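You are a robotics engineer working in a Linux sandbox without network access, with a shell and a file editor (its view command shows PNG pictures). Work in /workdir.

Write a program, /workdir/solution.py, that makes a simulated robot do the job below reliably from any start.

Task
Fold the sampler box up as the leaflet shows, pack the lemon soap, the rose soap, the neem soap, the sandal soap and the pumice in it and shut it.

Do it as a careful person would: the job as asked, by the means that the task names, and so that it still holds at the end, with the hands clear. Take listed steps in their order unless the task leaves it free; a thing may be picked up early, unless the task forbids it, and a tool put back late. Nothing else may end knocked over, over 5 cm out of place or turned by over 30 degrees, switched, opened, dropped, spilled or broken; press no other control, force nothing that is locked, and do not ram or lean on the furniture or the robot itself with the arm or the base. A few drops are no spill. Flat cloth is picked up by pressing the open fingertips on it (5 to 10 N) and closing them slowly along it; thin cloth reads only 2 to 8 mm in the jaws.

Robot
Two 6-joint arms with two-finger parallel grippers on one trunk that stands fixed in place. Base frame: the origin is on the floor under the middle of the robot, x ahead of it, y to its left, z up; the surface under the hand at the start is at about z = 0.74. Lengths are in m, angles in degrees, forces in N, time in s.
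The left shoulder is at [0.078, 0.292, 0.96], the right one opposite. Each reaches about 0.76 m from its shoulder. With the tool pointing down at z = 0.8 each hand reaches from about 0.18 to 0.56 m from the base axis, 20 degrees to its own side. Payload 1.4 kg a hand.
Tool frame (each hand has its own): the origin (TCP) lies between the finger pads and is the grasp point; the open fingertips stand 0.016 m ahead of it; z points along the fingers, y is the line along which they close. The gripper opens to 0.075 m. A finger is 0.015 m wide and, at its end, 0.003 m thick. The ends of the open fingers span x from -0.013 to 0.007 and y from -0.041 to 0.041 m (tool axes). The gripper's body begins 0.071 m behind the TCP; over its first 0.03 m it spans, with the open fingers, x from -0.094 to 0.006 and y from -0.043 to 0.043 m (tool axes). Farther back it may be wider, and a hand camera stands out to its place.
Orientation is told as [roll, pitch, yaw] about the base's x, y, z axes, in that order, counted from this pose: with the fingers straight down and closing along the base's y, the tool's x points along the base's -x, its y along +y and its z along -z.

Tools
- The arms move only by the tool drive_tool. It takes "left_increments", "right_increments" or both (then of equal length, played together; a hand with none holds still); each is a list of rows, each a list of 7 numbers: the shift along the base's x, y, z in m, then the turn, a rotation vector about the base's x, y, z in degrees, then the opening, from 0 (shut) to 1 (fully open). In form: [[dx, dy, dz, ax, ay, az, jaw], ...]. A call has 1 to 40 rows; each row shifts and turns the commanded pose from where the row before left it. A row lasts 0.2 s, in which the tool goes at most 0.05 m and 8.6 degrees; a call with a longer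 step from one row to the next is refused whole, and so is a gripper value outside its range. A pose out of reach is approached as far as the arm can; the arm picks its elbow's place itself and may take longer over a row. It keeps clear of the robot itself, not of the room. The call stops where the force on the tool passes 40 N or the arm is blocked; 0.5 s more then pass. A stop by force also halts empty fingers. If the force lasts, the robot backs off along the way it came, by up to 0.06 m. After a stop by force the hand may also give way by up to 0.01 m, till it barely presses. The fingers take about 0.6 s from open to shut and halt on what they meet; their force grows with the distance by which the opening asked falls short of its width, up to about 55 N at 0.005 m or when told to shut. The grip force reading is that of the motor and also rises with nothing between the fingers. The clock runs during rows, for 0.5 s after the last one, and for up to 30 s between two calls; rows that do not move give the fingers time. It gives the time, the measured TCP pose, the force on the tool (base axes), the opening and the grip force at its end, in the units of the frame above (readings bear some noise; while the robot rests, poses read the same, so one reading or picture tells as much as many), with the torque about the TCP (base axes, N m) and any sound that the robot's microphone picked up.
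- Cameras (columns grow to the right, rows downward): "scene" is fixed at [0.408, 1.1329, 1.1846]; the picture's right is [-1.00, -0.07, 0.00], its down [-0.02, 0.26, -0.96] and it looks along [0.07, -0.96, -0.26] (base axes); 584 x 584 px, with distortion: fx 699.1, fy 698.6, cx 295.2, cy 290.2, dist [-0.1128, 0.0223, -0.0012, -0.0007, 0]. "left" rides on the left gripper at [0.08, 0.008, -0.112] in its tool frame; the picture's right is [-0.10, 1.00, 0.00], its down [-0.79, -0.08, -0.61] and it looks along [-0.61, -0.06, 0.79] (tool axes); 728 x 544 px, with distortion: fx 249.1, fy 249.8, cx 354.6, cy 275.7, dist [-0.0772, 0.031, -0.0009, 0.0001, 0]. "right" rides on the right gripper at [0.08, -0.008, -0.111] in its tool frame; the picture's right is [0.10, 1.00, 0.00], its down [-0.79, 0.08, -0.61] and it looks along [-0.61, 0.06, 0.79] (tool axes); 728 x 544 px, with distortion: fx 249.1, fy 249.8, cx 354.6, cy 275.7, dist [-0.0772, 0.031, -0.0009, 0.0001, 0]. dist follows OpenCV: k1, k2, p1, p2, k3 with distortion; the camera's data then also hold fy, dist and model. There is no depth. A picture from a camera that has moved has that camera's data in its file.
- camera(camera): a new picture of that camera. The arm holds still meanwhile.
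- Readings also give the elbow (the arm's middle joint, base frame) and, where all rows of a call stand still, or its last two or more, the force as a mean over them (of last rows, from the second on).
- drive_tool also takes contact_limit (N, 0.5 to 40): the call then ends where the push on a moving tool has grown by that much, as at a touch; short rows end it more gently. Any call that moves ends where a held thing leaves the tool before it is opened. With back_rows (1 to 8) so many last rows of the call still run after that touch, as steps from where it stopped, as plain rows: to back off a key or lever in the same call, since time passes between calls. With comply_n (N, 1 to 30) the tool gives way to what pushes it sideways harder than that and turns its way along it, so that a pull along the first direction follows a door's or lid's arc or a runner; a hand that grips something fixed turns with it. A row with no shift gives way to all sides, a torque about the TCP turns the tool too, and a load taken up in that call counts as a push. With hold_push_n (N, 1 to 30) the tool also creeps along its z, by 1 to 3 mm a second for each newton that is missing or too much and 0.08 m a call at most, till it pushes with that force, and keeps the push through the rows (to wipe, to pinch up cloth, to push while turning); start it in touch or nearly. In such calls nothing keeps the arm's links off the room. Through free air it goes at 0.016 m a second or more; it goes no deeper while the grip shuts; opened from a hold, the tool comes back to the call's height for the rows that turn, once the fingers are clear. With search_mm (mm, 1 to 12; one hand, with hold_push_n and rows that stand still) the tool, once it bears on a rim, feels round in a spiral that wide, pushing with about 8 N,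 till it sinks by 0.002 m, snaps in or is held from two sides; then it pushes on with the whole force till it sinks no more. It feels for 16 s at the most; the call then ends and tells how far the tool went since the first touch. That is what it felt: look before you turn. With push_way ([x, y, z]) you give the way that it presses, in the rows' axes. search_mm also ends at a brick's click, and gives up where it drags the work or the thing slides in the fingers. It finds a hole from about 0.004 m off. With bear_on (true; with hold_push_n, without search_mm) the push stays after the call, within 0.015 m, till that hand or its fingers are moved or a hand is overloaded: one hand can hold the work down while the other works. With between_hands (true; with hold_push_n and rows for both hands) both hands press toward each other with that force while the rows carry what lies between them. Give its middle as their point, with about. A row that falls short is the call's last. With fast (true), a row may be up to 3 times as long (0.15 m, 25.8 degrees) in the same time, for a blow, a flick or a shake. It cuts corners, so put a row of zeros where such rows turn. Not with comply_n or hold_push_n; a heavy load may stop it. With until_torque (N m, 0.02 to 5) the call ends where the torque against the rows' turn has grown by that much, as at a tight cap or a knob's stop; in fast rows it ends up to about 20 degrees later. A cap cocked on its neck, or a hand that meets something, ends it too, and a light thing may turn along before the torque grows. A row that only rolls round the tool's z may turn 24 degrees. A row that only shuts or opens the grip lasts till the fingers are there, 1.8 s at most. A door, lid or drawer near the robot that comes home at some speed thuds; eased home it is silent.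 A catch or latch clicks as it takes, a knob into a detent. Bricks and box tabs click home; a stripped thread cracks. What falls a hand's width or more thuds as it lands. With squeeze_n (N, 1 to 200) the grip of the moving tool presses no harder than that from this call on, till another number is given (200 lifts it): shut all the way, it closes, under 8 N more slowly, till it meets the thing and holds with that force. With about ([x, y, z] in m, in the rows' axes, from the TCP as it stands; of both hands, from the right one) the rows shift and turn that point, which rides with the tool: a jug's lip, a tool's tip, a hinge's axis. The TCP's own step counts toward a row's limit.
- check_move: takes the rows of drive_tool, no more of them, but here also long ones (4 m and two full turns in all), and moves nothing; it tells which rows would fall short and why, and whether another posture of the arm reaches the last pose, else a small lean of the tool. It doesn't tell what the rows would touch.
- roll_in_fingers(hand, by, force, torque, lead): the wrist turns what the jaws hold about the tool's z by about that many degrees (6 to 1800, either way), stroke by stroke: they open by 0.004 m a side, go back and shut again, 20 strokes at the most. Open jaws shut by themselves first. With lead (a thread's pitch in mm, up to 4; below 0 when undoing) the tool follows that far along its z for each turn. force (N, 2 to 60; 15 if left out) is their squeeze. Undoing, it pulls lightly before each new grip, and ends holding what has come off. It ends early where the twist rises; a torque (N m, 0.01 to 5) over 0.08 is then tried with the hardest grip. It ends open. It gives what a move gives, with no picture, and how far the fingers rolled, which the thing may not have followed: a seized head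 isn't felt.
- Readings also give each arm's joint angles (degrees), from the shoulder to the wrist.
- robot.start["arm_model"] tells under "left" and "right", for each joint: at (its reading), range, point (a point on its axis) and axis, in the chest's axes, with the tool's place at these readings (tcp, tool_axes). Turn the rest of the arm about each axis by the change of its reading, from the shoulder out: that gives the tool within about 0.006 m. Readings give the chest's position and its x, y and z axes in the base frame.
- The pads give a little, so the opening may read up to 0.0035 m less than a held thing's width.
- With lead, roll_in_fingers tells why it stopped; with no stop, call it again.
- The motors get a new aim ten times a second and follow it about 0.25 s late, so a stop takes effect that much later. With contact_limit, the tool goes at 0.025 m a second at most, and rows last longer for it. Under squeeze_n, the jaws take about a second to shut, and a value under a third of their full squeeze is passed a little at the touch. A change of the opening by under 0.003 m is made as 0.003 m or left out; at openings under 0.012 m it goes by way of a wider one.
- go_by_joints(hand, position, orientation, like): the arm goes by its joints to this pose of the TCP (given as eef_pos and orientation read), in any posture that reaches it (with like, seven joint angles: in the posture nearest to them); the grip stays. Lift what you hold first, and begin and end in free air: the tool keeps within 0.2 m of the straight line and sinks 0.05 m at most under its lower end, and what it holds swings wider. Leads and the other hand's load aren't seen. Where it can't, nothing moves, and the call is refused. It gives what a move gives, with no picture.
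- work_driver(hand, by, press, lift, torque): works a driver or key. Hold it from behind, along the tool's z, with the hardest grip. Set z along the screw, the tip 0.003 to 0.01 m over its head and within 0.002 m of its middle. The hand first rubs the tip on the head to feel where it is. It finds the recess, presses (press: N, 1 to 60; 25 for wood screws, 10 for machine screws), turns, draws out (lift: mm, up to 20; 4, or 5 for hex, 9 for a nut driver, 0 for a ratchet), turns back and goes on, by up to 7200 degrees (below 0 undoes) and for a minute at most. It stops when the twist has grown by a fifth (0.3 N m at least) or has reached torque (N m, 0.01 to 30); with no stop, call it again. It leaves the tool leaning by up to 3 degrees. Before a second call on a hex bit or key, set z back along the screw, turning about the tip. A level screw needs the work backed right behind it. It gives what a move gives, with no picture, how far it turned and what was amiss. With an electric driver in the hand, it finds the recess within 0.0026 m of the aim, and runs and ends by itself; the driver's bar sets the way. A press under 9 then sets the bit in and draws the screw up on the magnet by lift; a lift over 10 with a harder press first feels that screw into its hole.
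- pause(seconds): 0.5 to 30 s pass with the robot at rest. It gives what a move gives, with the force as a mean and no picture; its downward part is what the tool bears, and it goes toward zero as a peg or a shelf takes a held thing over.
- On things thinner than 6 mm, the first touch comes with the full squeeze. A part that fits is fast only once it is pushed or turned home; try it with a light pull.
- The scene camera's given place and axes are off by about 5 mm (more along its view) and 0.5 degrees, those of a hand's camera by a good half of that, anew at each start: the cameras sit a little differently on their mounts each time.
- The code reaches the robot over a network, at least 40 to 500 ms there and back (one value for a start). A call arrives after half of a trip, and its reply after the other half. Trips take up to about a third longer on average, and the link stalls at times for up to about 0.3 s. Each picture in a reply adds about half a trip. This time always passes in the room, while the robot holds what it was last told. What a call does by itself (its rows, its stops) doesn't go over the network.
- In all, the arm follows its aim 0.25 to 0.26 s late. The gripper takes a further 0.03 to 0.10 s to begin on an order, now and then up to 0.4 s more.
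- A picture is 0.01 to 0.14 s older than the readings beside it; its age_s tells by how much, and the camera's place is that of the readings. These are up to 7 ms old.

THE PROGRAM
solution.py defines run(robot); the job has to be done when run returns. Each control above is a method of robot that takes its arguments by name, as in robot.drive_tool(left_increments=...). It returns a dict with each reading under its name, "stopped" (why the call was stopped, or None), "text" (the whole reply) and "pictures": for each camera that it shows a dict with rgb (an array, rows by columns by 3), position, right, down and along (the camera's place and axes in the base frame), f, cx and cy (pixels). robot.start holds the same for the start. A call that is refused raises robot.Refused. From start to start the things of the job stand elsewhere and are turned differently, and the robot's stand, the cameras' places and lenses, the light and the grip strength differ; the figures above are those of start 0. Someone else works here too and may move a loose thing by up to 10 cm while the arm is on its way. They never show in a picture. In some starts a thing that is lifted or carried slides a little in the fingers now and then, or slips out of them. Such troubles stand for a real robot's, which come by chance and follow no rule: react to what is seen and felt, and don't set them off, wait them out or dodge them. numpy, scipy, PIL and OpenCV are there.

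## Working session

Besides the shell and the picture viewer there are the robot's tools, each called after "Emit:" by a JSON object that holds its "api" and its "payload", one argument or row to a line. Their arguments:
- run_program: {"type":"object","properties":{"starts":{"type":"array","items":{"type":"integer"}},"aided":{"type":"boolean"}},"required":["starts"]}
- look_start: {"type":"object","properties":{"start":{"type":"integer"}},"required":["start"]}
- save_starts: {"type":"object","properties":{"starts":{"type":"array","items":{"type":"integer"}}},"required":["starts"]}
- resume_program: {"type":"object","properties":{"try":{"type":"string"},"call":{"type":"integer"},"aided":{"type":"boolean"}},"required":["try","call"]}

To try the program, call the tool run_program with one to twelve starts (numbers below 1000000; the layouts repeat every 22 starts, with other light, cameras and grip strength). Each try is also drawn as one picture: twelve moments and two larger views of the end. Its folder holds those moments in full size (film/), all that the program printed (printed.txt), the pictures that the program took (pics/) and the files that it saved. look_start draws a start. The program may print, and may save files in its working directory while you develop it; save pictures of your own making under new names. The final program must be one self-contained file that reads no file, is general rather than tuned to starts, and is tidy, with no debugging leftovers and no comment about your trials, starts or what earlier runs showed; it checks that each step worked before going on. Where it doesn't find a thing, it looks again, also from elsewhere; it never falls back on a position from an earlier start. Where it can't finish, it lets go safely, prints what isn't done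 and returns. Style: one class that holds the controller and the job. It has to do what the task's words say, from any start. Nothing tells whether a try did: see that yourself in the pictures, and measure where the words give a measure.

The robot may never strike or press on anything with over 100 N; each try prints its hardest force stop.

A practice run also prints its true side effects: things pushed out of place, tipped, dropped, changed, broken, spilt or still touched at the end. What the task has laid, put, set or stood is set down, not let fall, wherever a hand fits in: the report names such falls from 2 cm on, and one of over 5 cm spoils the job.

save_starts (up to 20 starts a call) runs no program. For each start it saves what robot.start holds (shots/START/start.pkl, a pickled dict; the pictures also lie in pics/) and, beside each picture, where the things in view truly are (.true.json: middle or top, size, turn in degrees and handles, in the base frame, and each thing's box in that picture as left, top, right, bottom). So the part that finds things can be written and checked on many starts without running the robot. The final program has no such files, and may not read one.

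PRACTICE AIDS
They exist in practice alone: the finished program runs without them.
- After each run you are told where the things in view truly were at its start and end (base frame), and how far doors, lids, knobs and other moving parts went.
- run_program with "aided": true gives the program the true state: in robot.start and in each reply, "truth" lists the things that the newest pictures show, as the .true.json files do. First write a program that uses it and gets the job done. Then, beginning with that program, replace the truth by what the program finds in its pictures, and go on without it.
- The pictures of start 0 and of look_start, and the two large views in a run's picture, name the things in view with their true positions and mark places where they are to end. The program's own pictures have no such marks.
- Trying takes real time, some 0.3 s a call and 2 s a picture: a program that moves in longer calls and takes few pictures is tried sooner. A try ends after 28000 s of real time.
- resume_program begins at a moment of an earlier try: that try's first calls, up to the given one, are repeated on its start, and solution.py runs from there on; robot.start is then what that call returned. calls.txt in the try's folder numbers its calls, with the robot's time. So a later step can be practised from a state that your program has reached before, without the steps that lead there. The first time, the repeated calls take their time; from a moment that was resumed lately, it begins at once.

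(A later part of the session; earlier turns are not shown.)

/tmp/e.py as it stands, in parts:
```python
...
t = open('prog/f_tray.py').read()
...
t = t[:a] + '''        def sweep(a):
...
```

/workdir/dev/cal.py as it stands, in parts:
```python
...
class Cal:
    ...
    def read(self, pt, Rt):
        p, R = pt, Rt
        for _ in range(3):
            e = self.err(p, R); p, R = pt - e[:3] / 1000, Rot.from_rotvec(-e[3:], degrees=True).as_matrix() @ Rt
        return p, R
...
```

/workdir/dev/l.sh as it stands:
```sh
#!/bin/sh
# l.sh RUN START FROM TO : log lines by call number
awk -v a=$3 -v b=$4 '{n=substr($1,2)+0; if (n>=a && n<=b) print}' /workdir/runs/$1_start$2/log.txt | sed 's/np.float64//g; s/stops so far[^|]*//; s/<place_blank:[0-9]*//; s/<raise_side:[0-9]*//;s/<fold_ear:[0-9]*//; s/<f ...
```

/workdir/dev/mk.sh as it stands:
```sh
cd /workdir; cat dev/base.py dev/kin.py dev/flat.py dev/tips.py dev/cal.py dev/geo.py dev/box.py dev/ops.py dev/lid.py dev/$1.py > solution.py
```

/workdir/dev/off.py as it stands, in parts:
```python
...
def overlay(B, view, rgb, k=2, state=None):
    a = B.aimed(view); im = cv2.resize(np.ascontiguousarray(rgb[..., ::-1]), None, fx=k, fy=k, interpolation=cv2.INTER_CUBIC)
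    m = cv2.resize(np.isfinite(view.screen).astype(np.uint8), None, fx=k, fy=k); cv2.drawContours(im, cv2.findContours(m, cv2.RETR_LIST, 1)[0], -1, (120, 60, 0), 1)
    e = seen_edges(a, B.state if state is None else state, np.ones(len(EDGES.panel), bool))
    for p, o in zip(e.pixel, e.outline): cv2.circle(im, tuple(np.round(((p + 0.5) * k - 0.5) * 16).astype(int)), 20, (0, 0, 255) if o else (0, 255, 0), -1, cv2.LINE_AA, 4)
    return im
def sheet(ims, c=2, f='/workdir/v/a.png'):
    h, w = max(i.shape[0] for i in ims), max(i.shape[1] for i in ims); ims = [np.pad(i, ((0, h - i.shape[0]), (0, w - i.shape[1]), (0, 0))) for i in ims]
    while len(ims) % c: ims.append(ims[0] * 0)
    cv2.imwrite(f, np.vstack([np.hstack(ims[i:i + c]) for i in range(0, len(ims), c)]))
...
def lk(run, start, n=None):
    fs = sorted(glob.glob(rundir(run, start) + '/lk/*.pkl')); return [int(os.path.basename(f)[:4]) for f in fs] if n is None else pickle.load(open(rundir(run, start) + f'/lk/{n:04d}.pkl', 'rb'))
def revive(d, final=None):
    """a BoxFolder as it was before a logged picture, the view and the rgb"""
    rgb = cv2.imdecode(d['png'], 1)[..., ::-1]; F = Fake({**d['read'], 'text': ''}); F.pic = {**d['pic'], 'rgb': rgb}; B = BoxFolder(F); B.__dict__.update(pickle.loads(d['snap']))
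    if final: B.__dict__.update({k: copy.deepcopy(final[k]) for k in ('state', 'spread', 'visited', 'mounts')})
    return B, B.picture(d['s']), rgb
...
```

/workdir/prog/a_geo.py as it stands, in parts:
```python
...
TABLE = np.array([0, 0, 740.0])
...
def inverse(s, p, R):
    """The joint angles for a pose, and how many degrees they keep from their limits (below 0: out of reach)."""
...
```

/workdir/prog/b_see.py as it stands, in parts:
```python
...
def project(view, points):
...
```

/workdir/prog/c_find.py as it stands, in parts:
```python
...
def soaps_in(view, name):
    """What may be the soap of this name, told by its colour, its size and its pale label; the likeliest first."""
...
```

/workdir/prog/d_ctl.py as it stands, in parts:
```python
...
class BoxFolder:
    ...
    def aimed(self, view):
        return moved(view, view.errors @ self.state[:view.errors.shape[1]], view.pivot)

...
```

```bash
cd /workdir && grep -E '^#57 ' runs/093_start11/log.txt | head -1 | cut -c60-420; grep 'could not reach' -B1 runs/093_start11/log.txt | grep -v TROUB | cut -c1-330 | tail -3; cat > /tmp/m7.py <<'E'
exec(open('/workdir/dev/off.py').read())
ims=[]
for n in (51,56):
    d=lk(93,11,n); B,v,rgb=revive(d); a=B.aimed(v); t=np.array(d['ts']['lemon soap']['centre'])*1000-TABLE
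    px=project(a,t[None])[0][0].astype(int); x0,y0=np.clip(px-100,0,[528,344]); ims.append(cv2.resize(overlay(B,v,rgb,1)[y0:y0+200,x0:x0+200],None,fx=1.5,fy=1.5))
    g=B.goal[1]; print(n,px,[(s.place,round(s.match,2),s.likely) for s in soaps_in(a,'lemon soap')], g.p, g.R[:,2]*100, g.R[:,0]*100, inverse(1,g.p,g.R))
sheet(ims,4)
E
python3 /tmp/m7.py
```

```text
1 [367,-115,-175] !left hand out of reach, approached as far as the arm can: row 3 (row 3: the arm would meet the robot's body; short by 0.017 m and 0.0 degrees)
#115 t149 slide_soap:21<shift_soap:5 l@139,-237,50 w0.0 F0,1,0 [367,-115,-175] !left hand out of reach, approached as far as the arm can: row 3 (row 3: the arm would meet the robot's body; short by 0.018 m and 0.0 degrees)
--
#123 t173 slide_soap:21<shift_soap:5 l@139,-241,44 w0.0 F-0,0,-1 [367,-115,-175] !left hand out of reach, approached as far as the arm can: row 3 (row 3: the arm would meet the robot's body; short by 0.012 m and 0.0 degrees)
51 [349 220] [(array([204.4, 123.4,   9. ]), np.float64(0.9), np.False_)] [222.4  88.6 105.3] [-18.3  26.1 -94.8] [-60.5  73.   31.7] (array([52.6, 33.1, 99.7, 65.8, 90.7,  2.1]), np.float64(22.166205707264453))
56 [348 218] [(array([207.3, 120.4,   9. ]), np.float64(0.89), np.True_)] [221.   89.3 105.1] [-18.5  25.9 -94.8] [-60.4  73.1  31.8] (array([ 52.6,  32.8, 100.1,  65.6,  90.6,   2.1]), np.float64(22.368445602362))
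```

View /workdir/v/a.png

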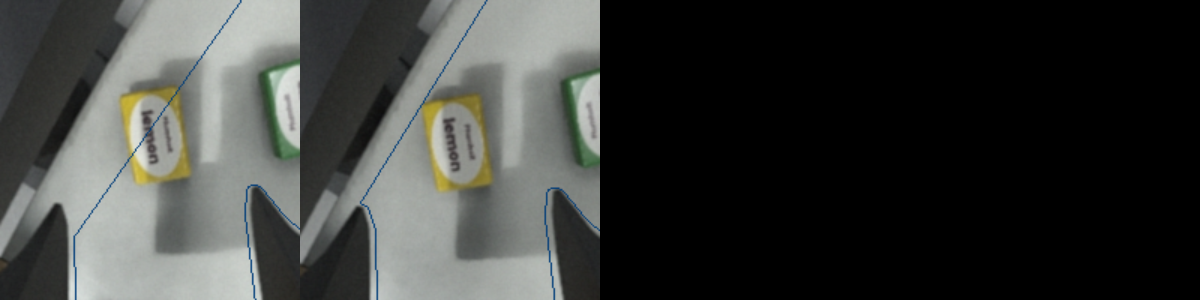

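```bash
cd /workdir && n=$(grep '===== fold a left ear' runs/093_start1/log.txt | sed -n 2p | cut -d' ' -f1 | tr -d '#'); W=150 X='park\|inspect:4\|approach:2\|hold' dev/l.sh 093 1 $n 178 | sed 's/ bl[0-9]*//; s/ br[0-9]*//; s/ sr[0-9]*//; s/ fr-[0-9]*//'; for d in runs/09[0-3]_*; do echo -n "$(basename $d): "; grep -c '===== fold a .* ear' $d/log.txt | tr '\n' ' '; done
```

```text
#135 inspect:5 LOOK left ok 249/314 s9 0.2s [361,-57,1 e+1,-2,-0.4] sl92 fl-32
#135 ===== fold a left ear in [361,-57,1 e+1,-2,-0.4] sl92 fl-32
#144 approach:4 LOOK left ok 176/194 s5 0.1s [361,-57,1 e-1,-2,-0.4] sl92 fl-32~
#145 fold_ear:23 l@-72,117,35 w0.0 F-2,1,1 [361,-57,1] sl92 fl-32 
#146 fold_ear:24 l@-64,65,37 w51.1 F-3,-1,3 [364,-52,-1] sl92 fl87 
#147 fold_ear:25 l@-61,72,40 w28.3 F-6,1,6 [366,-54,-1] sl92 fl90 
#148 fold_ear:27 l@-59,76,40 w14.3 F-4,-2,6 [367,-54,-1] sl91 fl92 
#149 fold_ear:28 [367,-54,-1] sl91 fl92 
#150 fold_ear:29 l@-64,62,36 w50.8 F-1,4,4 [367,-54,-1] sl92 fl88 
#151 fold_ear:30 l@-60,56,78 w50.4 F2,-2,-0 [366,-55,-1] sl91 fl53 
#156 inspect:5 LOOK left ok 294/310 s3 0.2s [366,-55,-1 e-0,-3,+0.1] sl91 fl53
#156 ===== fold a left ear in [366,-55,-1 e-0,-3,+0.1] sl91 fl53
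#165 approach:4 LOOK left ok 110/113 s2 0.1s [366,-55,-1 e+0,-2,+0.4] sl91~ fl53~~~
#166 fold_ear:23 l@-113,68,36 w0.0 F-1,1,1 [366,-55,-1] sl91 fl53 
#167 fold_ear:24 l@-61,64,37 w50.8 F-3,0,1 [368,-51,-2] sl92 fl91 
#168 fold_ear:25 l@-62,69,40 w33.9 F-6,0,2 [369,-54,-1 t1] sl92 fl94 
#169 fold_ear:27 l@-62,73,39 w25.5 F-9,3,4 [369,-54,-1] sl92 fl94 
#170 fold_ear:28 [369,-54,-1] sl92 fl94 
#171 fold_ear:29 l@-69,61,37 w49.7 F-2,1,2 [370,-55,-1] sl92 fl87 
#172 fold_ear:30 l@-62,55,79 w49.7 F1,-1,-1 [370,-55,-1] sl92 fl55 
#177 inspect:5 LOOK left ok 298/309 s2 0.2s [370,-55,-1 e-0,-3,+0.3] sl92 fl55
#178 END [370,-55,-1 e-0,-3,+0.3] sl92 fl55
090_start11: 5 090_start14: 5 090_start2: 5 090_start3: 5 091_start14: 0 092_start0: 5 092_start11: 0 092_start14: 5 092_start21: 5 093_start1: 4 093_start11: 0 093_start13: 5 093_start15: 5 093_start21: 6 093_start22: 6 093_start4: 5 093_start6: 5 
```

```bash
cd /workdir && cat mk.sh && wc -l prog/* && cat prog/g_lid*
```

```text
#!/bin/sh
# mk.sh            -> final solution.py
# mk.sh FILE [run call] -> development build with dev/FILE.py as the experiment
cd /workdir; cat prog/[a-y]_*.py > solution.py
if [ -n "$1" ]; then cat dev/harness.py dev/$1.py >> solution.py
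  if [ -n "$2" ]; then echo "RESUME = ('$2', $3)" >> solution.py; else echo "RESUME = None" >> solution.py; fi
fi
python3 -m py_compile solution.py
   320 prog/a_geo.py
   249 prog/b_see.py
   143 prog/c_find.py
   429 prog/d_ctl.py
   343 prog/e_table.py
   213 prog/f_tray.py
   210 prog/g_lid.py
    73 prog/h_job.py
  1980 total
    # ------------------------------------------------------------ the lid

    def lid(self):
        """The lid's crease and axes, in the box's axes, as they are estimated."""
        k = FOLDS.index('lid')
        R, origin = [a[k] for a in panel_frames(self.state)]
        return self.axes.T @ (origin + R @ PANELS[k].crease - self.origin), self.axes.T @ R

    def expect_lid(self, back, lid, sigma, tipped=0):
        """The tray and the lid have been put this way."""
        self.state[:3] = self.origin + self.axes @ (FRONT_EDGE - Ry(-tipped) @ FRONT_EDGE)
        self.doubt(4, 2, 1.5)
        self.state[2], self.state[4] = (FRONT_EDGE - Ry(-tipped) @ FRONT_EDGE)[2], -tipped
        self.expect('back', back, sigma)
        self.expect('lid', lid, sigma)

    def take_lid(self, s):
        """Tips the tray so that this hand can pinch the lid, and stands the lid upright."""
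        back, lid = self.angle('back'), self.angle('lid')
        by_flap = self.angle('wing', s) > 15
        tipped = np.clip(90 - back - lid, 0, 45) if by_flap or back + lid < 45 else 0
        tipping = self.grip_side(-s, 'lid', 0, 17)
        self.move({-s: [tipping(a, 3) for a in np.linspace(0, tipped, 5)]})
        self.expect_lid(back, lid, 3, tipped)

        def grip(frame, jaw=0, out=0, **more):
            if by_flap:
                return flap_grip(s, frame, self.angle('flap'), jaw, out)
            return wing_grip(s, frame, 0, jaw, out - 32, 52, 55, **more)

        self.approach(s, grip(self.lid(), 60, 85, upright_by=20, under=10))
        self.move({s: [grip(self.lid(), 60, upright_by=20, under=10)]})
        back, lid, tipped = self.angle('back'), self.angle('lid'), -self.state[4]
        self.expect('back', 50, 20)
        self.expect('lid', 20, 10)
        if back < 20:
            self.move({s: [grip(lid_frame(back + 10, lid, tipped), 25, upright_by=10)]})
        self.pinch(s, grip(lid_frame(max(back, 20), lid, tipped)))
        self.move({s: [grip(lid_frame(b, lid, tipped)) for b in np.linspace(max(back, 20), 48, 4)]}, step=12)
        self.unpinch(-s)
        self.travel(-s, Way(vec(-20, -s * 200, 150), sideways(-s, 45, -10), 45))
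        self.move({s: [grip(lid_frame(48 + 42 * t, lid, tipped * (1 - t))) for t in np.linspace(0, 1, 6)]})
        self.move({s: [grip(lid_frame(90, a)) for a in np.linspace(lid, 32, 4)]})
        self.pause(3)
        self.move({s: [grip(lid_frame(80, 32)), grip(lid_frame(62, 28))]}, step=15)
        self.expect_lid(59, 30, 3)

    def fold_wing(self, s):
        """Turns a wing in between the fingers, then presses it flat to the lid and lets it spring back to upright."""
        start = self.angle('wing', s)
        if start < 45:
            self.approach(s, wing_grip(s, self.lid(), start, 45, 60))
            frame = self.lid()
            self.expect(('wing', s), 60, 25)
            self.move({s: [wing_grip(s, frame, start, 45)]})
            self.pinch(s, wing_grip(s, frame, start))
            self.move({s: [wing_grip(s, frame, a) for a in np.linspace(start, 105, 9)]})
            self.pause(3)
            self.move({s: [wing_grip(s, frame, 85), wing_grip(s, frame, 62)]}, swing=4)
            self.move({s: [wing_grip(s, frame, *row) for row in ((62, 30), (62, 30), (62, 30, 45), (30, 30, 70))]})
            self.expect_lid(self.angle('back'), self.angle('lid'), 3)

        def finger(v, n, jaw, force=(0, 0)):
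            R = Ry(90) @ sideways(s, 60)
            return on(frame, Way(vec(62, s * v, n), R, jaw, vec(-5, np.sign(R[2, 1]) * jaw / 2, 16),
                                 vec(0, s * force[0], force[1])))

        def face(a, jaw=55, force=0, over=0):
            c, n = cs(a)
            return finger(77 + 28 * c + 1.5 * n, 28 * n + (over - 1.5) * c, jaw, (-force * n, force * c))

        frame = self.lid()
        self.approach(s, finger(135, 22, 55))
        frame = self.lid()
        self.expect(('wing', s), 101, 20)
        self.move({s: [finger(99, 22, 55)]})
        self.move({s: [face(62, 55, 2, 6), face(75, 55, 2, 8), face(90, 55, 2), face(105, 55, 3), face(120, 50, 3),
                       finger(55, 22, 42, (-3, 0)), finger(46, 20, 36, (-2, 0))]}, step=6)
        self.move({s: [finger(46, 14, 22), finger(46, 4, 0)]}, step=4, squeeze_n=200)
        self.pause(4)
        pressed = 4 < self.width(s) < 11
        self.move({s: [finger(48, 14, 19), finger(50, 20, 35), face(125, 45)]}, step=4)
        self.move({s: [face(a, 50) for a in (115, 105, 95, 85)]}, step=3)
        self.move({s: [finger(100, 28, 55), finger(140, 28, 55)]})
        self.expect(('wing', s), *((101, 3) if pressed else (60, 20)))
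        self.expect_lid(self.angle('back'), self.angle('lid'), 3)
        self.look(s)

    def hand_over(self, s):
        """This hand takes the lid by its flap, and the other lets go."""
        self.approach(s, flap_grip(s, self.lid(), 0, 40, 65))
        frame = self.lid()
        self.move({s: [flap_grip(s, frame, 0, 40)]})
        self.pinch(s, flap_grip(s, frame))
        self.move({-s: [wing_grip(-s, frame, 0, jaw, out, 52, 55) for jaw, out in ((30, -32), (30, -32), (30, 55))]})
        self.expect_lid(self.angle('back'), self.angle('lid'), 3)

    def fold_flap(self, s):
        """Turns the flap in between the fingers while the other hand backs the lid, and lets the lid lean back."""
        def frame(t):
            return lid_frame(back + (38 - back) * t, lid + (22 - lid) * t)

        def backing(t, force=0, up=34, v=55, off=1.5):
            R = Ry(90) @ sideways(-s, 57)
            return on(frame(t), Way(vec(up, -s * v, -off), R, 55, vec(-5, -np.sign(R[2, 1]) * 27.5, 16), force * EZ))

        back, lid, start = self.angle('back'), self.angle('lid'), self.angle('flap')
        self.travel(-s, backing(0, 0, 45, 135, 8))
        self.move({-s: [backing(0, 0, 40, 110, 8), backing(0, off=8)]})
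        self.expect('flap', 57, 20)
        steps = np.linspace(0, 1, 9)[1:]
        self.move({s: [flap_grip(s, frame(t), start + (104 - start) * t) for t in steps],
                   -s: [backing(t, 1.2) for t in steps]})
        self.pause(3)
        self.move({s: [flap_grip(s, frame(1), 85), flap_grip(s, frame(1), 64)], -s: [backing(1)]}, swing=4)
        self.move({s: [flap_grip(s, frame(1), 64, 30, out) for out in (0, 0, 60)]})
        self.move({-s: [backing(1, off=8), backing(1, 0, 55, 135, 8)]})
        self.expect_lid(38, 20, 6)

    def fold_lid(self):
        """Stands the back wall up, then folds the wings and the flap in; one hand holds the lid all the while."""
        near, far = -self.far, self.far
        if self.wing_in(near):
            self.take_lid(near)
        else:
            self.take_lid(far)
            self.repeat(lambda: self.wing_in(near), lambda: self.fold_wing(near))
            self.hand_over(near)
        self.repeat(lambda: self.wing_in(far), lambda: self.fold_wing(far))
        self.fold_flap(near)
        for s in SIDES:
            self.expect(('wing', s), 100, 7)
        self.inspect(far)

    def lid_down(self, least):
        return self.sure('back') and self.folded('lid', least - self.angle('back'))

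    def shut_lid(self):
        """One hand brings the lid over by its flap and steers that inside; the other holds the lid, then the box."""
        s, tips = self.far, finger_points(0, length=0)

        def pushing(R, place, normal, force, off):
            lead = foremost(tips @ R.T, normal) * (1, 0, 1)
            return Way(place - (1.5 + off) * normal - lead, R, 0, TIP, force * normal)

        def on_flap(back, lid, flap, force=0, off=0):
            crease, L = lid_frame(back, lid)
            F, r = L @ Ry(-flap), np.interp(back + lid, (60, 110), (27, 17))
            return pushing(sideways(s, 45, -12), crease + L @ (119.2, s * 12, 0) + r * F[:, 0], F[:, 2], force, off)

        def on_lid(back, lid, force=0, off=0):
            crease, L = lid_frame(back, lid)
            return pushing(sideways(-s, 58, -3), crease + L @ (92, -s * 50, 0), L[:, 2], force, off)

        def fork(lid, flap, inward=0, down=0, up=0, front=None):
            crease, L = lid_frame(89, lid)
            rear = crease + L @ (78, 0, -1.5)
            front = crease + L @ (119.2 * EX + Ry(-flap) @ (27, 0, -1.5)) if front is None else vec(front, 0, 55)
            span = rear - front
            R = sideways(s, 45, -math.degrees(math.atan2(span[2], span[0])))
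            return Way((front + rear) / 2 + (0, s * 25, up), R, min(75, np.linalg.norm(span)), vec(4, 0, 16),
                       (inward, 0, -down))

        def stop(u, z=38, force=0):
            return Way(vec(u, s * 15, z), sideways(-s, 42, 18), 0, TIP, (-force, 0, 0))

        def angles():
            return vec(self.angle('back'), self.angle('lid'), self.angle('flap'))

        self.park(-s)
        self.approach(s, shifted(on_flap(*angles(), off=12), 0, s * 100, 20))
        end = np.maximum(angles() + (0, 0, 8), (74, 42, 0))
        self.move({s: [on_flap(*angles(), off=10)]})
        self.move({s: [on_flap(*row, min(1, 0.35 * i)) for i, row in enumerate(np.linspace(angles(), end, 9))]}, step=12)
        self.expect_lid(*end[:2], 10)
        self.expect('flap', end[2], 4)
        self.approach(-s, shifted(on_lid(*end[:2], off=12), 20, -s * 100, 0))
        back, lid, flap = angles()
        if back + lid < 100:
            raise RuntimeError('the lid has slipped from the finger')
        self.move({-s: [on_lid(back, lid, off=12), on_lid(back, lid, 0.3)]}, step=20)
        self.move({-s: [on_lid(back + 3, lid + 4, 1)], s: [on_flap(back, lid, flap, off=14)]}, step=5)
        self.servo({-s: [on_lid(*row, 1.2) for row in np.linspace((back + 3, lid + 4), (89, 61), 4)]}, step=8)
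        self.expect_lid(88, 60, 10)
        self.expect('flap', end[2] - 8, 4)
        self.approach(s, fork(63, 56, up=35))
        if angles()[:2].sum() < 135:
            raise RuntimeError('the lid has slipped from the finger')
        self.move({s: [fork(63, 56, up=8)]})
        self.move({s: [fork(63, 56, -0.5, 1)]}, step=4)
        self.move({-s: [on_lid(89, 61, off=12), stop(100, 85), stop(88)]})
        self.move({-s: [stop(72, force=0.5)]}, step=6)
        self.expect('lid', 88, 18)
        self.expect('back', 88, 10)
        self.expect('flap', 85, 15)
        self.servo({s: [fork(63, 68, 0.2, 1), fork(64, 80, 1, 1), fork(64, 96, 2, 1), fork(65, 112, 3.2, 1)],
                    -s: [stop(71, force=force) for force in (0.8, 1.4, 2.3, 3.3)]}, step=4)
        self.move({s: [fork(69, 112, 3.2, 1.5), fork(73, 110, 3.2, 1.5), fork(78, 0, 3.2, 3, front=-52)],
                   -s: [stop(71, force=3.3)]}, step=3)
        self.move({s: [fork(80, 0, 1.5, 3.5, front=-58), fork(82, 0, 0, 3.5, front=-63)],
                   -s: [stop(71, force=1.5)]}, step=1.5)
        self.move({s: [fork(86, 0, 0, 3, front=-69), fork(90, 0, 0, 4, front=-73)]}, step=3)
        self.pause(4)
        self.move({-s: [stop(74), stop(90)]}, step=5)
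        self.move({s: [fork(90, 0, front=-74), fork(90, 0, up=15, front=-74)]}, step=3)
        self.rise(s, 70)
        self.rise(-s, 90)
        self.doubt(5, 3)
        self.inspect(s)
```

```bash
cd /workdir && cat prog/d_ctl*
```

```text
# ---------------------------------------------------------------- the robot and the job

# Where a point of the tool is to go, in the box's axes, and the force with which it is to push there.
Way = namedtuple('Way', 'place axes jaw point push', defaults=(PAD, None))
# A pose of the tool in the terms of the robot's readings.
Goal = namedtuple('Goal', 'p R jaw')
# How a hand takes a soap: by its ends or by its sides, and how well it can.
Grip = namedtuple('Grip', 'ease s name by_ends yaw pitch')
# The soaps' places in the box, and whether the hand holds them by their ends there.
SLOTS = [(25, 43, False), (25, -43, False), (25, 0, False), (-27, 31, True), (-27, -31, True)]
BLANK = np.vstack(SLABS)
# The folds of the open box, as it stands to be packed.
OPEN_BOX = [90, 81, 99, 40, 25, 58] + 2 * [90, 90, 90, 100]
CAMERA_MODES = {0: slice(20, 26), 1: slice(26, 43), -1: slice(43, 60)}
LOCAL_ERROR = vec(2, 2, 1.5, 0.25, 0.25, 0.25)
PLAY = vec(0.5, 0.5, 0.4, 0.15, 0.15, 0.12)
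FRONT_EDGE = vec(-65.5, 0, 1)


def likeness(a, b):
    """How alike the arm's local errors are at two sets of joint angles."""
    return np.exp(-0.5 * ((np.array(a)[:, None] - np.array(b)) ** 2).sum(2) / 25 ** 2)


def within_limits(s, goal, point):
    """The goal, turned about a point of the tool as far as it takes to keep the wrist within reach and range."""
    for _ in range(8):
        q = inverse(s, goal.p, goal.R)[0]
        excess = q - np.clip(q, JOINT_LOW + 1.5, JOINT_HIGH - 1.5)
        excess[3] += np.sign(q[3]) * np.clip(33 - q[2], 0, 6)
        if np.abs(excess[3:]).max() < 0.2:
            break
        R = forward(s, q - excess * (0, 0, 0, 0.35, 1, 1))[1]
        goal = Goal(goal.p + (goal.R - R) @ point, R, goal.jaw)
    return goal


def shifted(way, x=0, y=0, z=0):
    return way._replace(place=way.place + vec(x, y, z), push=None)


def backed(way, by):
    return shifted(way, *(-by * way.axes[:, 2]))


def on(frame, way):
    """A way point given in a frame of its own, in the box's axes."""
    origin, R = frame
    return way._replace(place=origin + R @ way.place, axes=R @ way.axes, push=None if way.push is None else R @ way.push)


def wing_grip(s, frame, fold=0, jaw=0, out=0, along=62, lean=50, upright_by=0, under=0):
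    """The hand at a wing that is folded so far; out < -12 takes it over the crease, onto the lid itself."""
    R = Rx(s * fold)
    place = vec(along, s * 77, -under) + R @ (0, s * (12 + out), 0)
    return on(frame, Way(place, R @ Ry(90 - upright_by) @ sideways(s, lean), jaw))


def flap_grip(s, frame, fold=0, jaw=0, out=0):
    R = Ry(90 - fold) @ sideways(s, 55)
    return on(frame, Way(119.2 * EX + Ry(-fold) @ (12, s * 48, 0) - out * R[:, 2], R, jaw))


class BoxFolder:
    """Keeps one joint estimate of the box's pose and folds and of the arms' and cameras' errors, and works by it."""

    def __init__(self, robot):
        self.robot, self.reading = robot, robot.start
        self.goal = {s: Goal(*self.read_pose(s), min(75, self.width(s))) for s in SIDES}
        self.state = np.r_[400, np.zeros(59)]
        self.spread = np.diag(np.r_[np.ones(6), np.full(14, 0.5), 5, 5, 5, 0.5, 0.5, 0.5, np.ones(34)] ** 2)
        self.visited = {s: SimpleNamespace(q=[], columns=[], whiten=None) for s in SIDES}
        self.mounts, self.recent = {s: [] for s in SIDES}, []
        self.origin, self.axes = vec(400, 0, 0), np.eye(3)
        self.soaps, self.packed, self.held, self.missed = {}, {}, {}, Counter()
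        self.laid_aside, self.signs = [], []
        self.near_edge = self.left_edge = self.clutter = self.work_y = None
        self.far, self.clicks, self.locked = 1, 0, False

    # ------------------------------------------------------------ readings and estimates

    def call(self, tool, **arguments):
        reply = getattr(self.robot, tool)(**arguments)
        if tool != 'camera':
            self.reading = reply
        self.clicks += reply['text'].partition('heard:')[2].count('click')
        return reply

    def read_pose(self, s):
        R = Rotation.from_euler('xyz', self.reading[HAND[s] + '_orientation'], degrees=True).as_matrix()
        return np.array(self.reading[HAND[s] + '_eef_pos']) * 1000 - TABLE, R @ DOWN

    def width(self, s):
        return self.reading[HAND[s] + '_gripper_width'] * 1000

    def error_map(self, s, q):
        """The matrix that gives a tool's pose error from the state, and the share of it that no picture has told."""
        M = np.zeros((6, len(self.state)))
        M[:, CAMERA_MODES[s]] = error_modes(s, q)
        visited = self.visited[s]
        if not visited.q:
            return M, 1.0
        weights = visited.whiten @ likeness(visited.q, [q])[:, 0]
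        M[:, visited.columns] = np.kron(weights, np.diag(LOCAL_ERROR))
        return M, max(0, 1 - weights @ weights)

    def visit(self, s, q):
        """Adds the local error at a new posture to the state."""
        if self.error_map(s, q)[1] > 0.08:
            visited = self.visited[s]
            visited.q.append(q)
            visited.columns += range(len(self.state), len(self.state) + 6)
            visited.whiten = np.linalg.inv(np.linalg.cholesky(likeness(visited.q, visited.q)))
            self.state, self.spread = np.r_[self.state, np.zeros(6)], block_diag(self.spread, np.eye(6))

    def true_pose(self, s, p, R):
        error = self.error_map(s, inverse(s, p, R)[0])[0] @ self.state
        return p + error[:3], turn(error[3:]) @ R

    def tip(self, s, point=PAD):
        """Where a point of the tool is, in the box's axes."""
        p, R = self.true_pose(s, *self.read_pose(s))
        return self.axes.T @ (p + R @ point - self.origin)

    def arm(self, s, q=None, jaw=None):
        q = inverse(s, *self.read_pose(s))[0] if q is None else q
        return arm_solids(s, q, *self.true_pose(s, *forward(s, q)), self.width(s) if jaw is None else jaw)

    def angle(self, *fold):
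        return self.state[5 + FOLDS.index(fold if len(fold) > 1 else fold[0])]

    def sure(self, fold):
        return fold == 'base' or self.spread[(5 + FOLDS.index(fold),) * 2] < 16.1

    def folded(self, fold, least):
        return self.sure(fold) and self.angle(fold) > least

    def reset(self, i, value, sigma):
        self.state[i], self.spread[i], self.spread[:, i] = value, 0, 0
        self.spread[i, i], self.recent = sigma ** 2, []

    def expect(self, fold, angle, sigma):
        self.reset(5 + FOLDS.index(fold), angle, sigma)

    def doubt(self, shift=3, heading=2, lean=0.4):
        """The box has been touched: it lies on the table, about where it was."""
        for i, sigma in ((0, shift), (1, shift), (5, heading)):
            self.spread[i, i] += sigma ** 2
        for i, sigma in ((2, lean), (3, lean), (4, lean)):
            self.reset(i, 0, sigma)

    def reframe(self):
        """Lays the box's axes where the tray stands, or would stand if it weren't tipped over its front edge."""
        self.axes = Rz(self.state[5])
        self.origin = (self.state[:3] + self.axes @ (Ry(self.state[4]) @ FRONT_EDGE - FRONT_EDGE)) * (1, 1, 0)

    # ------------------------------------------------------------ looking

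    def picture(self, s):
        """A new picture of a hand's camera, or of the scene camera (s = 0), with what is known of its error."""
        name = HAND.get(s, 'scene')
        view = make_view(self.call('camera', camera=name)['pictures'][name])
        view.pivot, view.noise = view.eye, 0.3 * PLAY
        view.errors = np.eye(len(self.state))[CAMERA_MODES[0]]
        if s:
            view.pivot, R = self.read_pose(s)
            if self.width(s) > 70 and len(self.mounts[s]) < 9:
                offset = find_fingertips(view, view.pivot, R, self.width(s))
                self.mounts[s] += [offset] if offset is not None and np.abs(offset).max() < 12 else []
            if self.mounts[s]:
                view.eye = view.eye - R @ np.median(self.mounts[s], 0)
            q = inverse(s, view.pivot, R)[0]
            self.visit(s, q)
            view.errors, untold = self.error_map(s, q)
            view.noise = np.sqrt(PLAY ** 2 + untold * LOCAL_ERROR ** 2)
        aimed = self.aimed(view)
        screen_off(aimed, [BEAM], 8)
        for hand in SIDES:
            solids = self.arm(hand)
            margin = 1 if hand == s else 6 if len(self.visited[hand].q) > 2 else 20
            screen_off(aimed, solids[:-5] if hand == s else solids, margin)
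        return view

    def aimed(self, view):
        return moved(view, view.errors @ self.state[:view.errors.shape[1]], view.pivot)

    def fit(self, view):
        """The estimate as it would be after a picture, and how well the picture's edges match each panel."""
        G = np.vstack([np.eye(20, len(self.state)), view.errors])
        prior, spread = G @ self.state, G @ self.spread @ G.T + np.diag(np.r_[np.full(20, 0.02), view.noise] ** 2)
        found, information, hits, shown = track(view, view.pivot, prior, spread, [self.aimed(v) for v in self.recent])
        stiffness = np.linalg.inv(spread)
        gain = self.spread @ G.T @ stiffness
        spread = self.spread - gain @ (spread - np.linalg.inv(information)) @ gain.T
        return SimpleNamespace(state=self.state + gain @ (found - prior), spread=(spread + spread.T) / 2, hits=hits,
                               shown=shown, surprise=(found - prior) @ stiffness @ (found - prior))

    def learn(self, view):
        """Takes in what a picture tells of the box. False where the box isn't where it was expected."""
        view.fit = fit = self.fit(view)
        amiss = np.flatnonzero(fit.hits[1:] < 0.4 * fit.shown[1:] - 2.5) + 1
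        worst = amiss[np.argsort((fit.hits - fit.shown)[amiss])].tolist()
        for suspects in (worst[:1], worst[1:2], worst)[:len(worst) * (fit.hits.sum() > 30)]:
            spread = self.spread
            self.spread = spread.copy()
            for k in np.flatnonzero(CARRIED[:, suspects].any(1)):
                self.spread[5 + k, 5 + k] += (45 if k in suspects else 3) ** 2
            again, self.spread = self.fit(view), spread
            if again.hits.sum() > fit.hits.sum() + 8:
                view.fit = fit = again
                break
        if fit.hits.sum() < max(20, 0.7 * fit.shown.sum()) or fit.surprise > 90:
            return False
        self.state, self.spread, self.recent = fit.state, fit.spread, self.recent[-2:] + [view]
        return True

    def recover(self, view, headings):
        """Looks for the box all over a picture, as after someone has moved it."""
        before = self.state.copy(), self.spread.copy()
        found, score = search_box(self.aimed(view), self.state, headings)
        if score > 0.2:
            for i, sigma in enumerate((10, 12, 0.5, 0.5, 0.5, 4)):
                self.reset(i, found[i], sigma)
            if self.learn(view) and view.fit.hits.sum() > 40:
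                return True
        self.state, self.spread = before
        return False

    def find_lid(self, view):
        """Looks for the lid at all its angles: first by the box's silhouette, then by its edges."""
        def matched(angles, sigma=3.9):
            self.expect('back', angles[0], sigma)
            self.expect('lid', angles[1], sigma)
            return self.fit(view).hits.sum()

        back, lid, doubt = lid_by_silhouette(self.aimed(view), self.state)
        if doubt < 12:
            near = [(min(back + a, 90), lid - 1.5 * a + b) for a in (0, -6, 6, -12, 12) for b in (0, -6, 6)]
            matched(max(near, key=matched))

    def look(self, s):
        """Updates the estimate from a new picture, and gives that picture if the box was found in it."""
        view = self.picture(s)
        lid_lost = self.locked and not (self.sure('back') and self.sure('lid'))
        for _ in range(2):
            origin, before = self.origin, (self.state.copy(), self.spread.copy())
            if lid_lost:
                self.find_lid(view)
            if not (self.learn(view) or self.recover(view, self.state[5] + np.arange(-42, 43, 6))):
                self.state, self.spread = before
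                return None
            self.reframe()
            if not lid_lost or np.linalg.norm(self.origin - origin) < 8:
                break
        return view

    # ------------------------------------------------------------ moving

    def way_to(self, place, R, jaw, point=PAD):
        """A way point that is given in the robot's axes."""
        return Way(self.axes.T @ (place - self.origin), self.axes.T @ R, jaw, point)

    def pose(self, s, way):
        """What a hand's readings are when it is at a way point."""
        wanted = self.axes @ way.axes
        place = self.origin + self.axes @ np.array(way.place, float) - wanted @ way.point
        p, R = place, wanted
        for _ in range(3):
            error = self.error_map(s, inverse(s, p, R)[0])[0] @ self.state
            p, R = place - error[:3], turn(-error[3:]) @ wanted
        return Goal(p, R, way.jaw)

    def aim(self, s, way):
        """The goal that takes a hand to a way point."""
        if isinstance(way, Goal):
            return within_limits(s, way, PAD)
        return self.pushing(s, within_limits(s, self.pose(s, way), way.point), way.push, way.point)

    def pushing(self, s, goal, force, point=PAD):
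        """The goal beyond this one at which the soft joints exert a force (in the box's axes) there."""
        q, margin = inverse(s, goal.p, goal.R)
        if force is None or margin < -10:
            return goal
        give = jacobian(s, q, point)[0] @ (self.axes @ np.array(force, float)) / JOINT_STIFFNESS
        return Goal(*forward(s, q + np.degrees(give)), goal.jaw)

    def move(self, paths, step=30, swing=7, **options):
        """Takes the hands along their paths together, in rows of at most step mm and swing degrees."""
        paths = {s: [self.aim(s, way) for way in ways] for s, ways in paths.items()}
        rows, at, leads_to = {s: [] for s in paths}, {s: self.goal[s] for s in paths}, []
        for i in range(max(map(len, paths.values()))):
            to = {s: path[min(i, len(path) - 1)] for s, path in paths.items()}
            legs = {s: np.r_[to[s].p - at[s].p, turn_of(to[s].R @ at[s].R.T)] for s in paths}
            count = max(math.ceil(max(np.linalg.norm(leg[:3]) / step, np.linalg.norm(leg[3:]) / swing, 0.5))
                        for leg in legs.values())
            for s, leg in legs.items():
                jaws = np.clip(np.linspace(at[s].jaw, to[s].jaw, count + 1)[1:] / 75, 0, 1)
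                rows[s] += [np.r_[leg[:3] / 1000 / count, leg[3:] / count, jaw].tolist() for jaw in jaws]
            at, leads_to = to, leads_to + count * [i]
        for first in range(0, len(leads_to), 40):
            reply = self.call('drive_tool', **{HAND[s] + '_increments': rows[s][first:first + 40] for s in rows},
                              **options)
            short = [s for s in SIDES if reply['stopped'] or f'{HAND[s]} hand out of reach' in reply['text']]
            if short:
                break
        self.goal.update(at)
        for s in short:
            self.goal[s] = Goal(*self.read_pose(s), self.goal[s].jaw)
        emptied = re.search(r'row (\d+) \((\w+) hand.*left the tool', reply['stopped'] or '')
        if emptied:
            row, hand = first + int(emptied[1]) - 1, 1 if emptied[2] == 'left' else -1
            self.soaps.pop(self.held.pop(hand, None), None)
            # Open fingers that slide off the card were not meant to hold it.
            if hand in rows and rows[hand][row][6] > 0.1:
                self.goal.update({s: self.goal[s]._replace(jaw=75 * rows[s][row][6]) for s in rows})
                rest = {s: path[leads_to[row]:] or path[-1:] for s, path in paths.items()}
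                return self.move(rest, step, swing, **options)
        if reply['stopped']:
            raise RuntimeError(reply['stopped'])
        if any(np.linalg.norm(self.goal[s].p - at[s].p) > 10 for s in short if s in at):
            raise RuntimeError('a hand could not reach its place')

    def pause(self, seconds):
        self.call('pause', seconds=seconds)

    def rise(self, s, by, jaw=None):
        goal = self.goal[s]
        self.move({s: [Goal(goal.p + by * EZ, goal.R, goal.jaw if jaw is None else jaw)]})

    def things(self, but=None):
        """The box's panels and the soaps that lie on the table."""
        lying = self.soaps.keys() - self.packed.keys() - {but, *self.held.values()}
        return box_solids(self.state) + [soap_corners(self.soaps[name]) for name in lying]

    def room(self, s, q, jaw, obstacles):
        """How much nearer than wanted a hand at q comes to the box, the robot or what stands on the table."""
        solids = self.arm(s, q, jaw)
        as_read = arm_solids(s, q, *forward(s, q), jaw)
        load = [cuboid((-32, 32), (-32, 32), (-12, 18)) + solids[0].mean(0) - 8 * EZ] if s in self.held else []
        return vec(clearance(solids + load, obstacles.box, 15), clearance(solids, obstacles.arm, 25),
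                   clearance(as_read, obstacles.robot, 18), min(45, *(solid[:, 2].min() for solid in solids + load)))

    def plan(self, s, goal):
        """Joint angles along a path to the goal that keeps clear of everything."""
        other = inverse(-s, *self.read_pose(-s))[0]
        obstacles = SimpleNamespace(box=self.things(), arm=self.arm(-s) + [BEAM],
                                    robot=arm_solids(-s, other, *forward(-s, other), self.width(-s)) + [BEAM])
        jaw, ends = max(goal.jaw, self.width(s)), [self.goal[s], goal]
        start, end = [inverse(s, e.p, e.R)[0] for e in ends]
        wanted = np.minimum(self.room(s, start, jaw, obstacles), self.room(s, end, jaw, obstacles)) - 2
        lack = {}

        def leg(a, b):
            far = np.linalg.norm(forward(s, a)[0] - forward(s, b)[0])
            return np.linspace(a, b, 2 + int(max(np.abs(b - a).max() / 7, far / 40)))[1:]

        def lack_on(a, b):
            if (*a, *b) not in lack:
                lack[(*a, *b)] = max((wanted - self.room(s, q, jaw, obstacles)).max()
                                     for q in np.linspace(a, b, 2 * len(leg(a, b)) + 1)[1:])
            return lack[(*a, *b)]

        vias = []
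        for e in ends:
            ways = [45 * EZ, -50 * e.R[:, 2], 100 * EZ, vec(0, s * 90, 30), vec(0, s * 140, 90), vec(-40, s * 60, 90)]
            vias.append([q for q, margin in (inverse(s, e.p + way, e.R) for way in ways) if margin > 1])
        routes = [[]] + [[q] for q in vias[0] + vias[1]] + [[a, b] for a in vias[0] for b in vias[1]]
        routes = [list(zip([start] + route, route + [end])) for route in routes]
        routes.sort(key=lambda route: sum(len(leg(a, b)) for a, b in route))
        best = next((route for route in routes if all(lack_on(a, b) <= 0 for a, b in route)), None)
        best = best or min(routes, key=lambda route: max(lack_on(a, b) for a, b in route))
        return [q for a, b in best for q in leg(a, b)]

    def travel(self, s, way):
        """Takes a hand through free air to a way point, and lets it come to rest."""
        goal = self.aim(s, way)
        if inverse(s, goal.p, goal.R)[1] < -2:
            raise RuntimeError('a place is out of reach')
        if goal.jaw < self.goal[s].jaw - 10:
            self.rise(s, 0, goal.jaw)
        self.move({s: [Goal(*forward(s, q), goal.jaw) for q in self.plan(s, goal)] + [goal]}, step=48, swing=8.4)
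        p, R = self.read_pose(s)
        if np.linalg.norm(p - goal.p) > 5 or np.linalg.norm(turn_of(R @ goal.R.T)) > 3:
            self.goal[s] = Goal(p, R, goal.jaw)
            self.move({s: [goal]})

    def park(self, s, beside=None):
        """Takes a hand out of the way, to its own side of the box and of another place."""
        out = min(380, s * self.origin[1] + 290)
        out = out if beside is None else np.clip(s * beside[1] + 290, out, 500)
        place = vec(280, s * out, 150 + 0.7 * max(0, out - 380))
        if np.linalg.norm(self.goal[s].p - place) > 40:
            self.travel(s, Goal(place, upright(s * 25, 0, -s * 70), 75))

    def servo(self, paths, **options):
        """Moves as move does, then makes up for what the hands fell short under the load."""
        self.move(paths, **options)
        ends = {s: path[-1] for s, path in paths.items()}
        lags = {s: np.clip((way.place - self.tip(s, way.point)) * (1.1, 1, 0.8), -8, 8) for s, way in ends.items()}
        self.move({s: [way._replace(place=way.place + lags[s])] for s, way in ends.items()}, **options)

    def approach(self, s, way):
        """Takes a hand to a way point near its work, and makes sure from there of where the box is."""
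        self.travel(s, way)
        origin, heading = self.origin, self.state[5]
        if not self.look(s):
            raise RuntimeError('the box is not to be seen')
        if np.linalg.norm(self.origin - origin) > 25 or abs(self.state[5] - heading) > 8:
            raise RuntimeError('the box has been moved')

    def inspect(self, s):
        """Looks at the box, first with this hand, until all its folds are known."""
        for hand, u, lean in ((s, 0, 10), (-s, 0, 10), (s, -50, 25), (-s, -50, 25)):
            self.park(-hand)
            self.travel(hand, Way(vec(u, hand * 30, 110), sideways(hand, lean), 75))
            if self.look(hand) and all(self.sure(fold) for fold in FOLDS):
                return

    def repeat(self, done, step):
        for _ in range(3):
            if not done():
                step()
        if not done():
            raise RuntimeError('a fold does not stay')

    def wing_in(self, s):
        return self.folded(('wing', s), 88)
```

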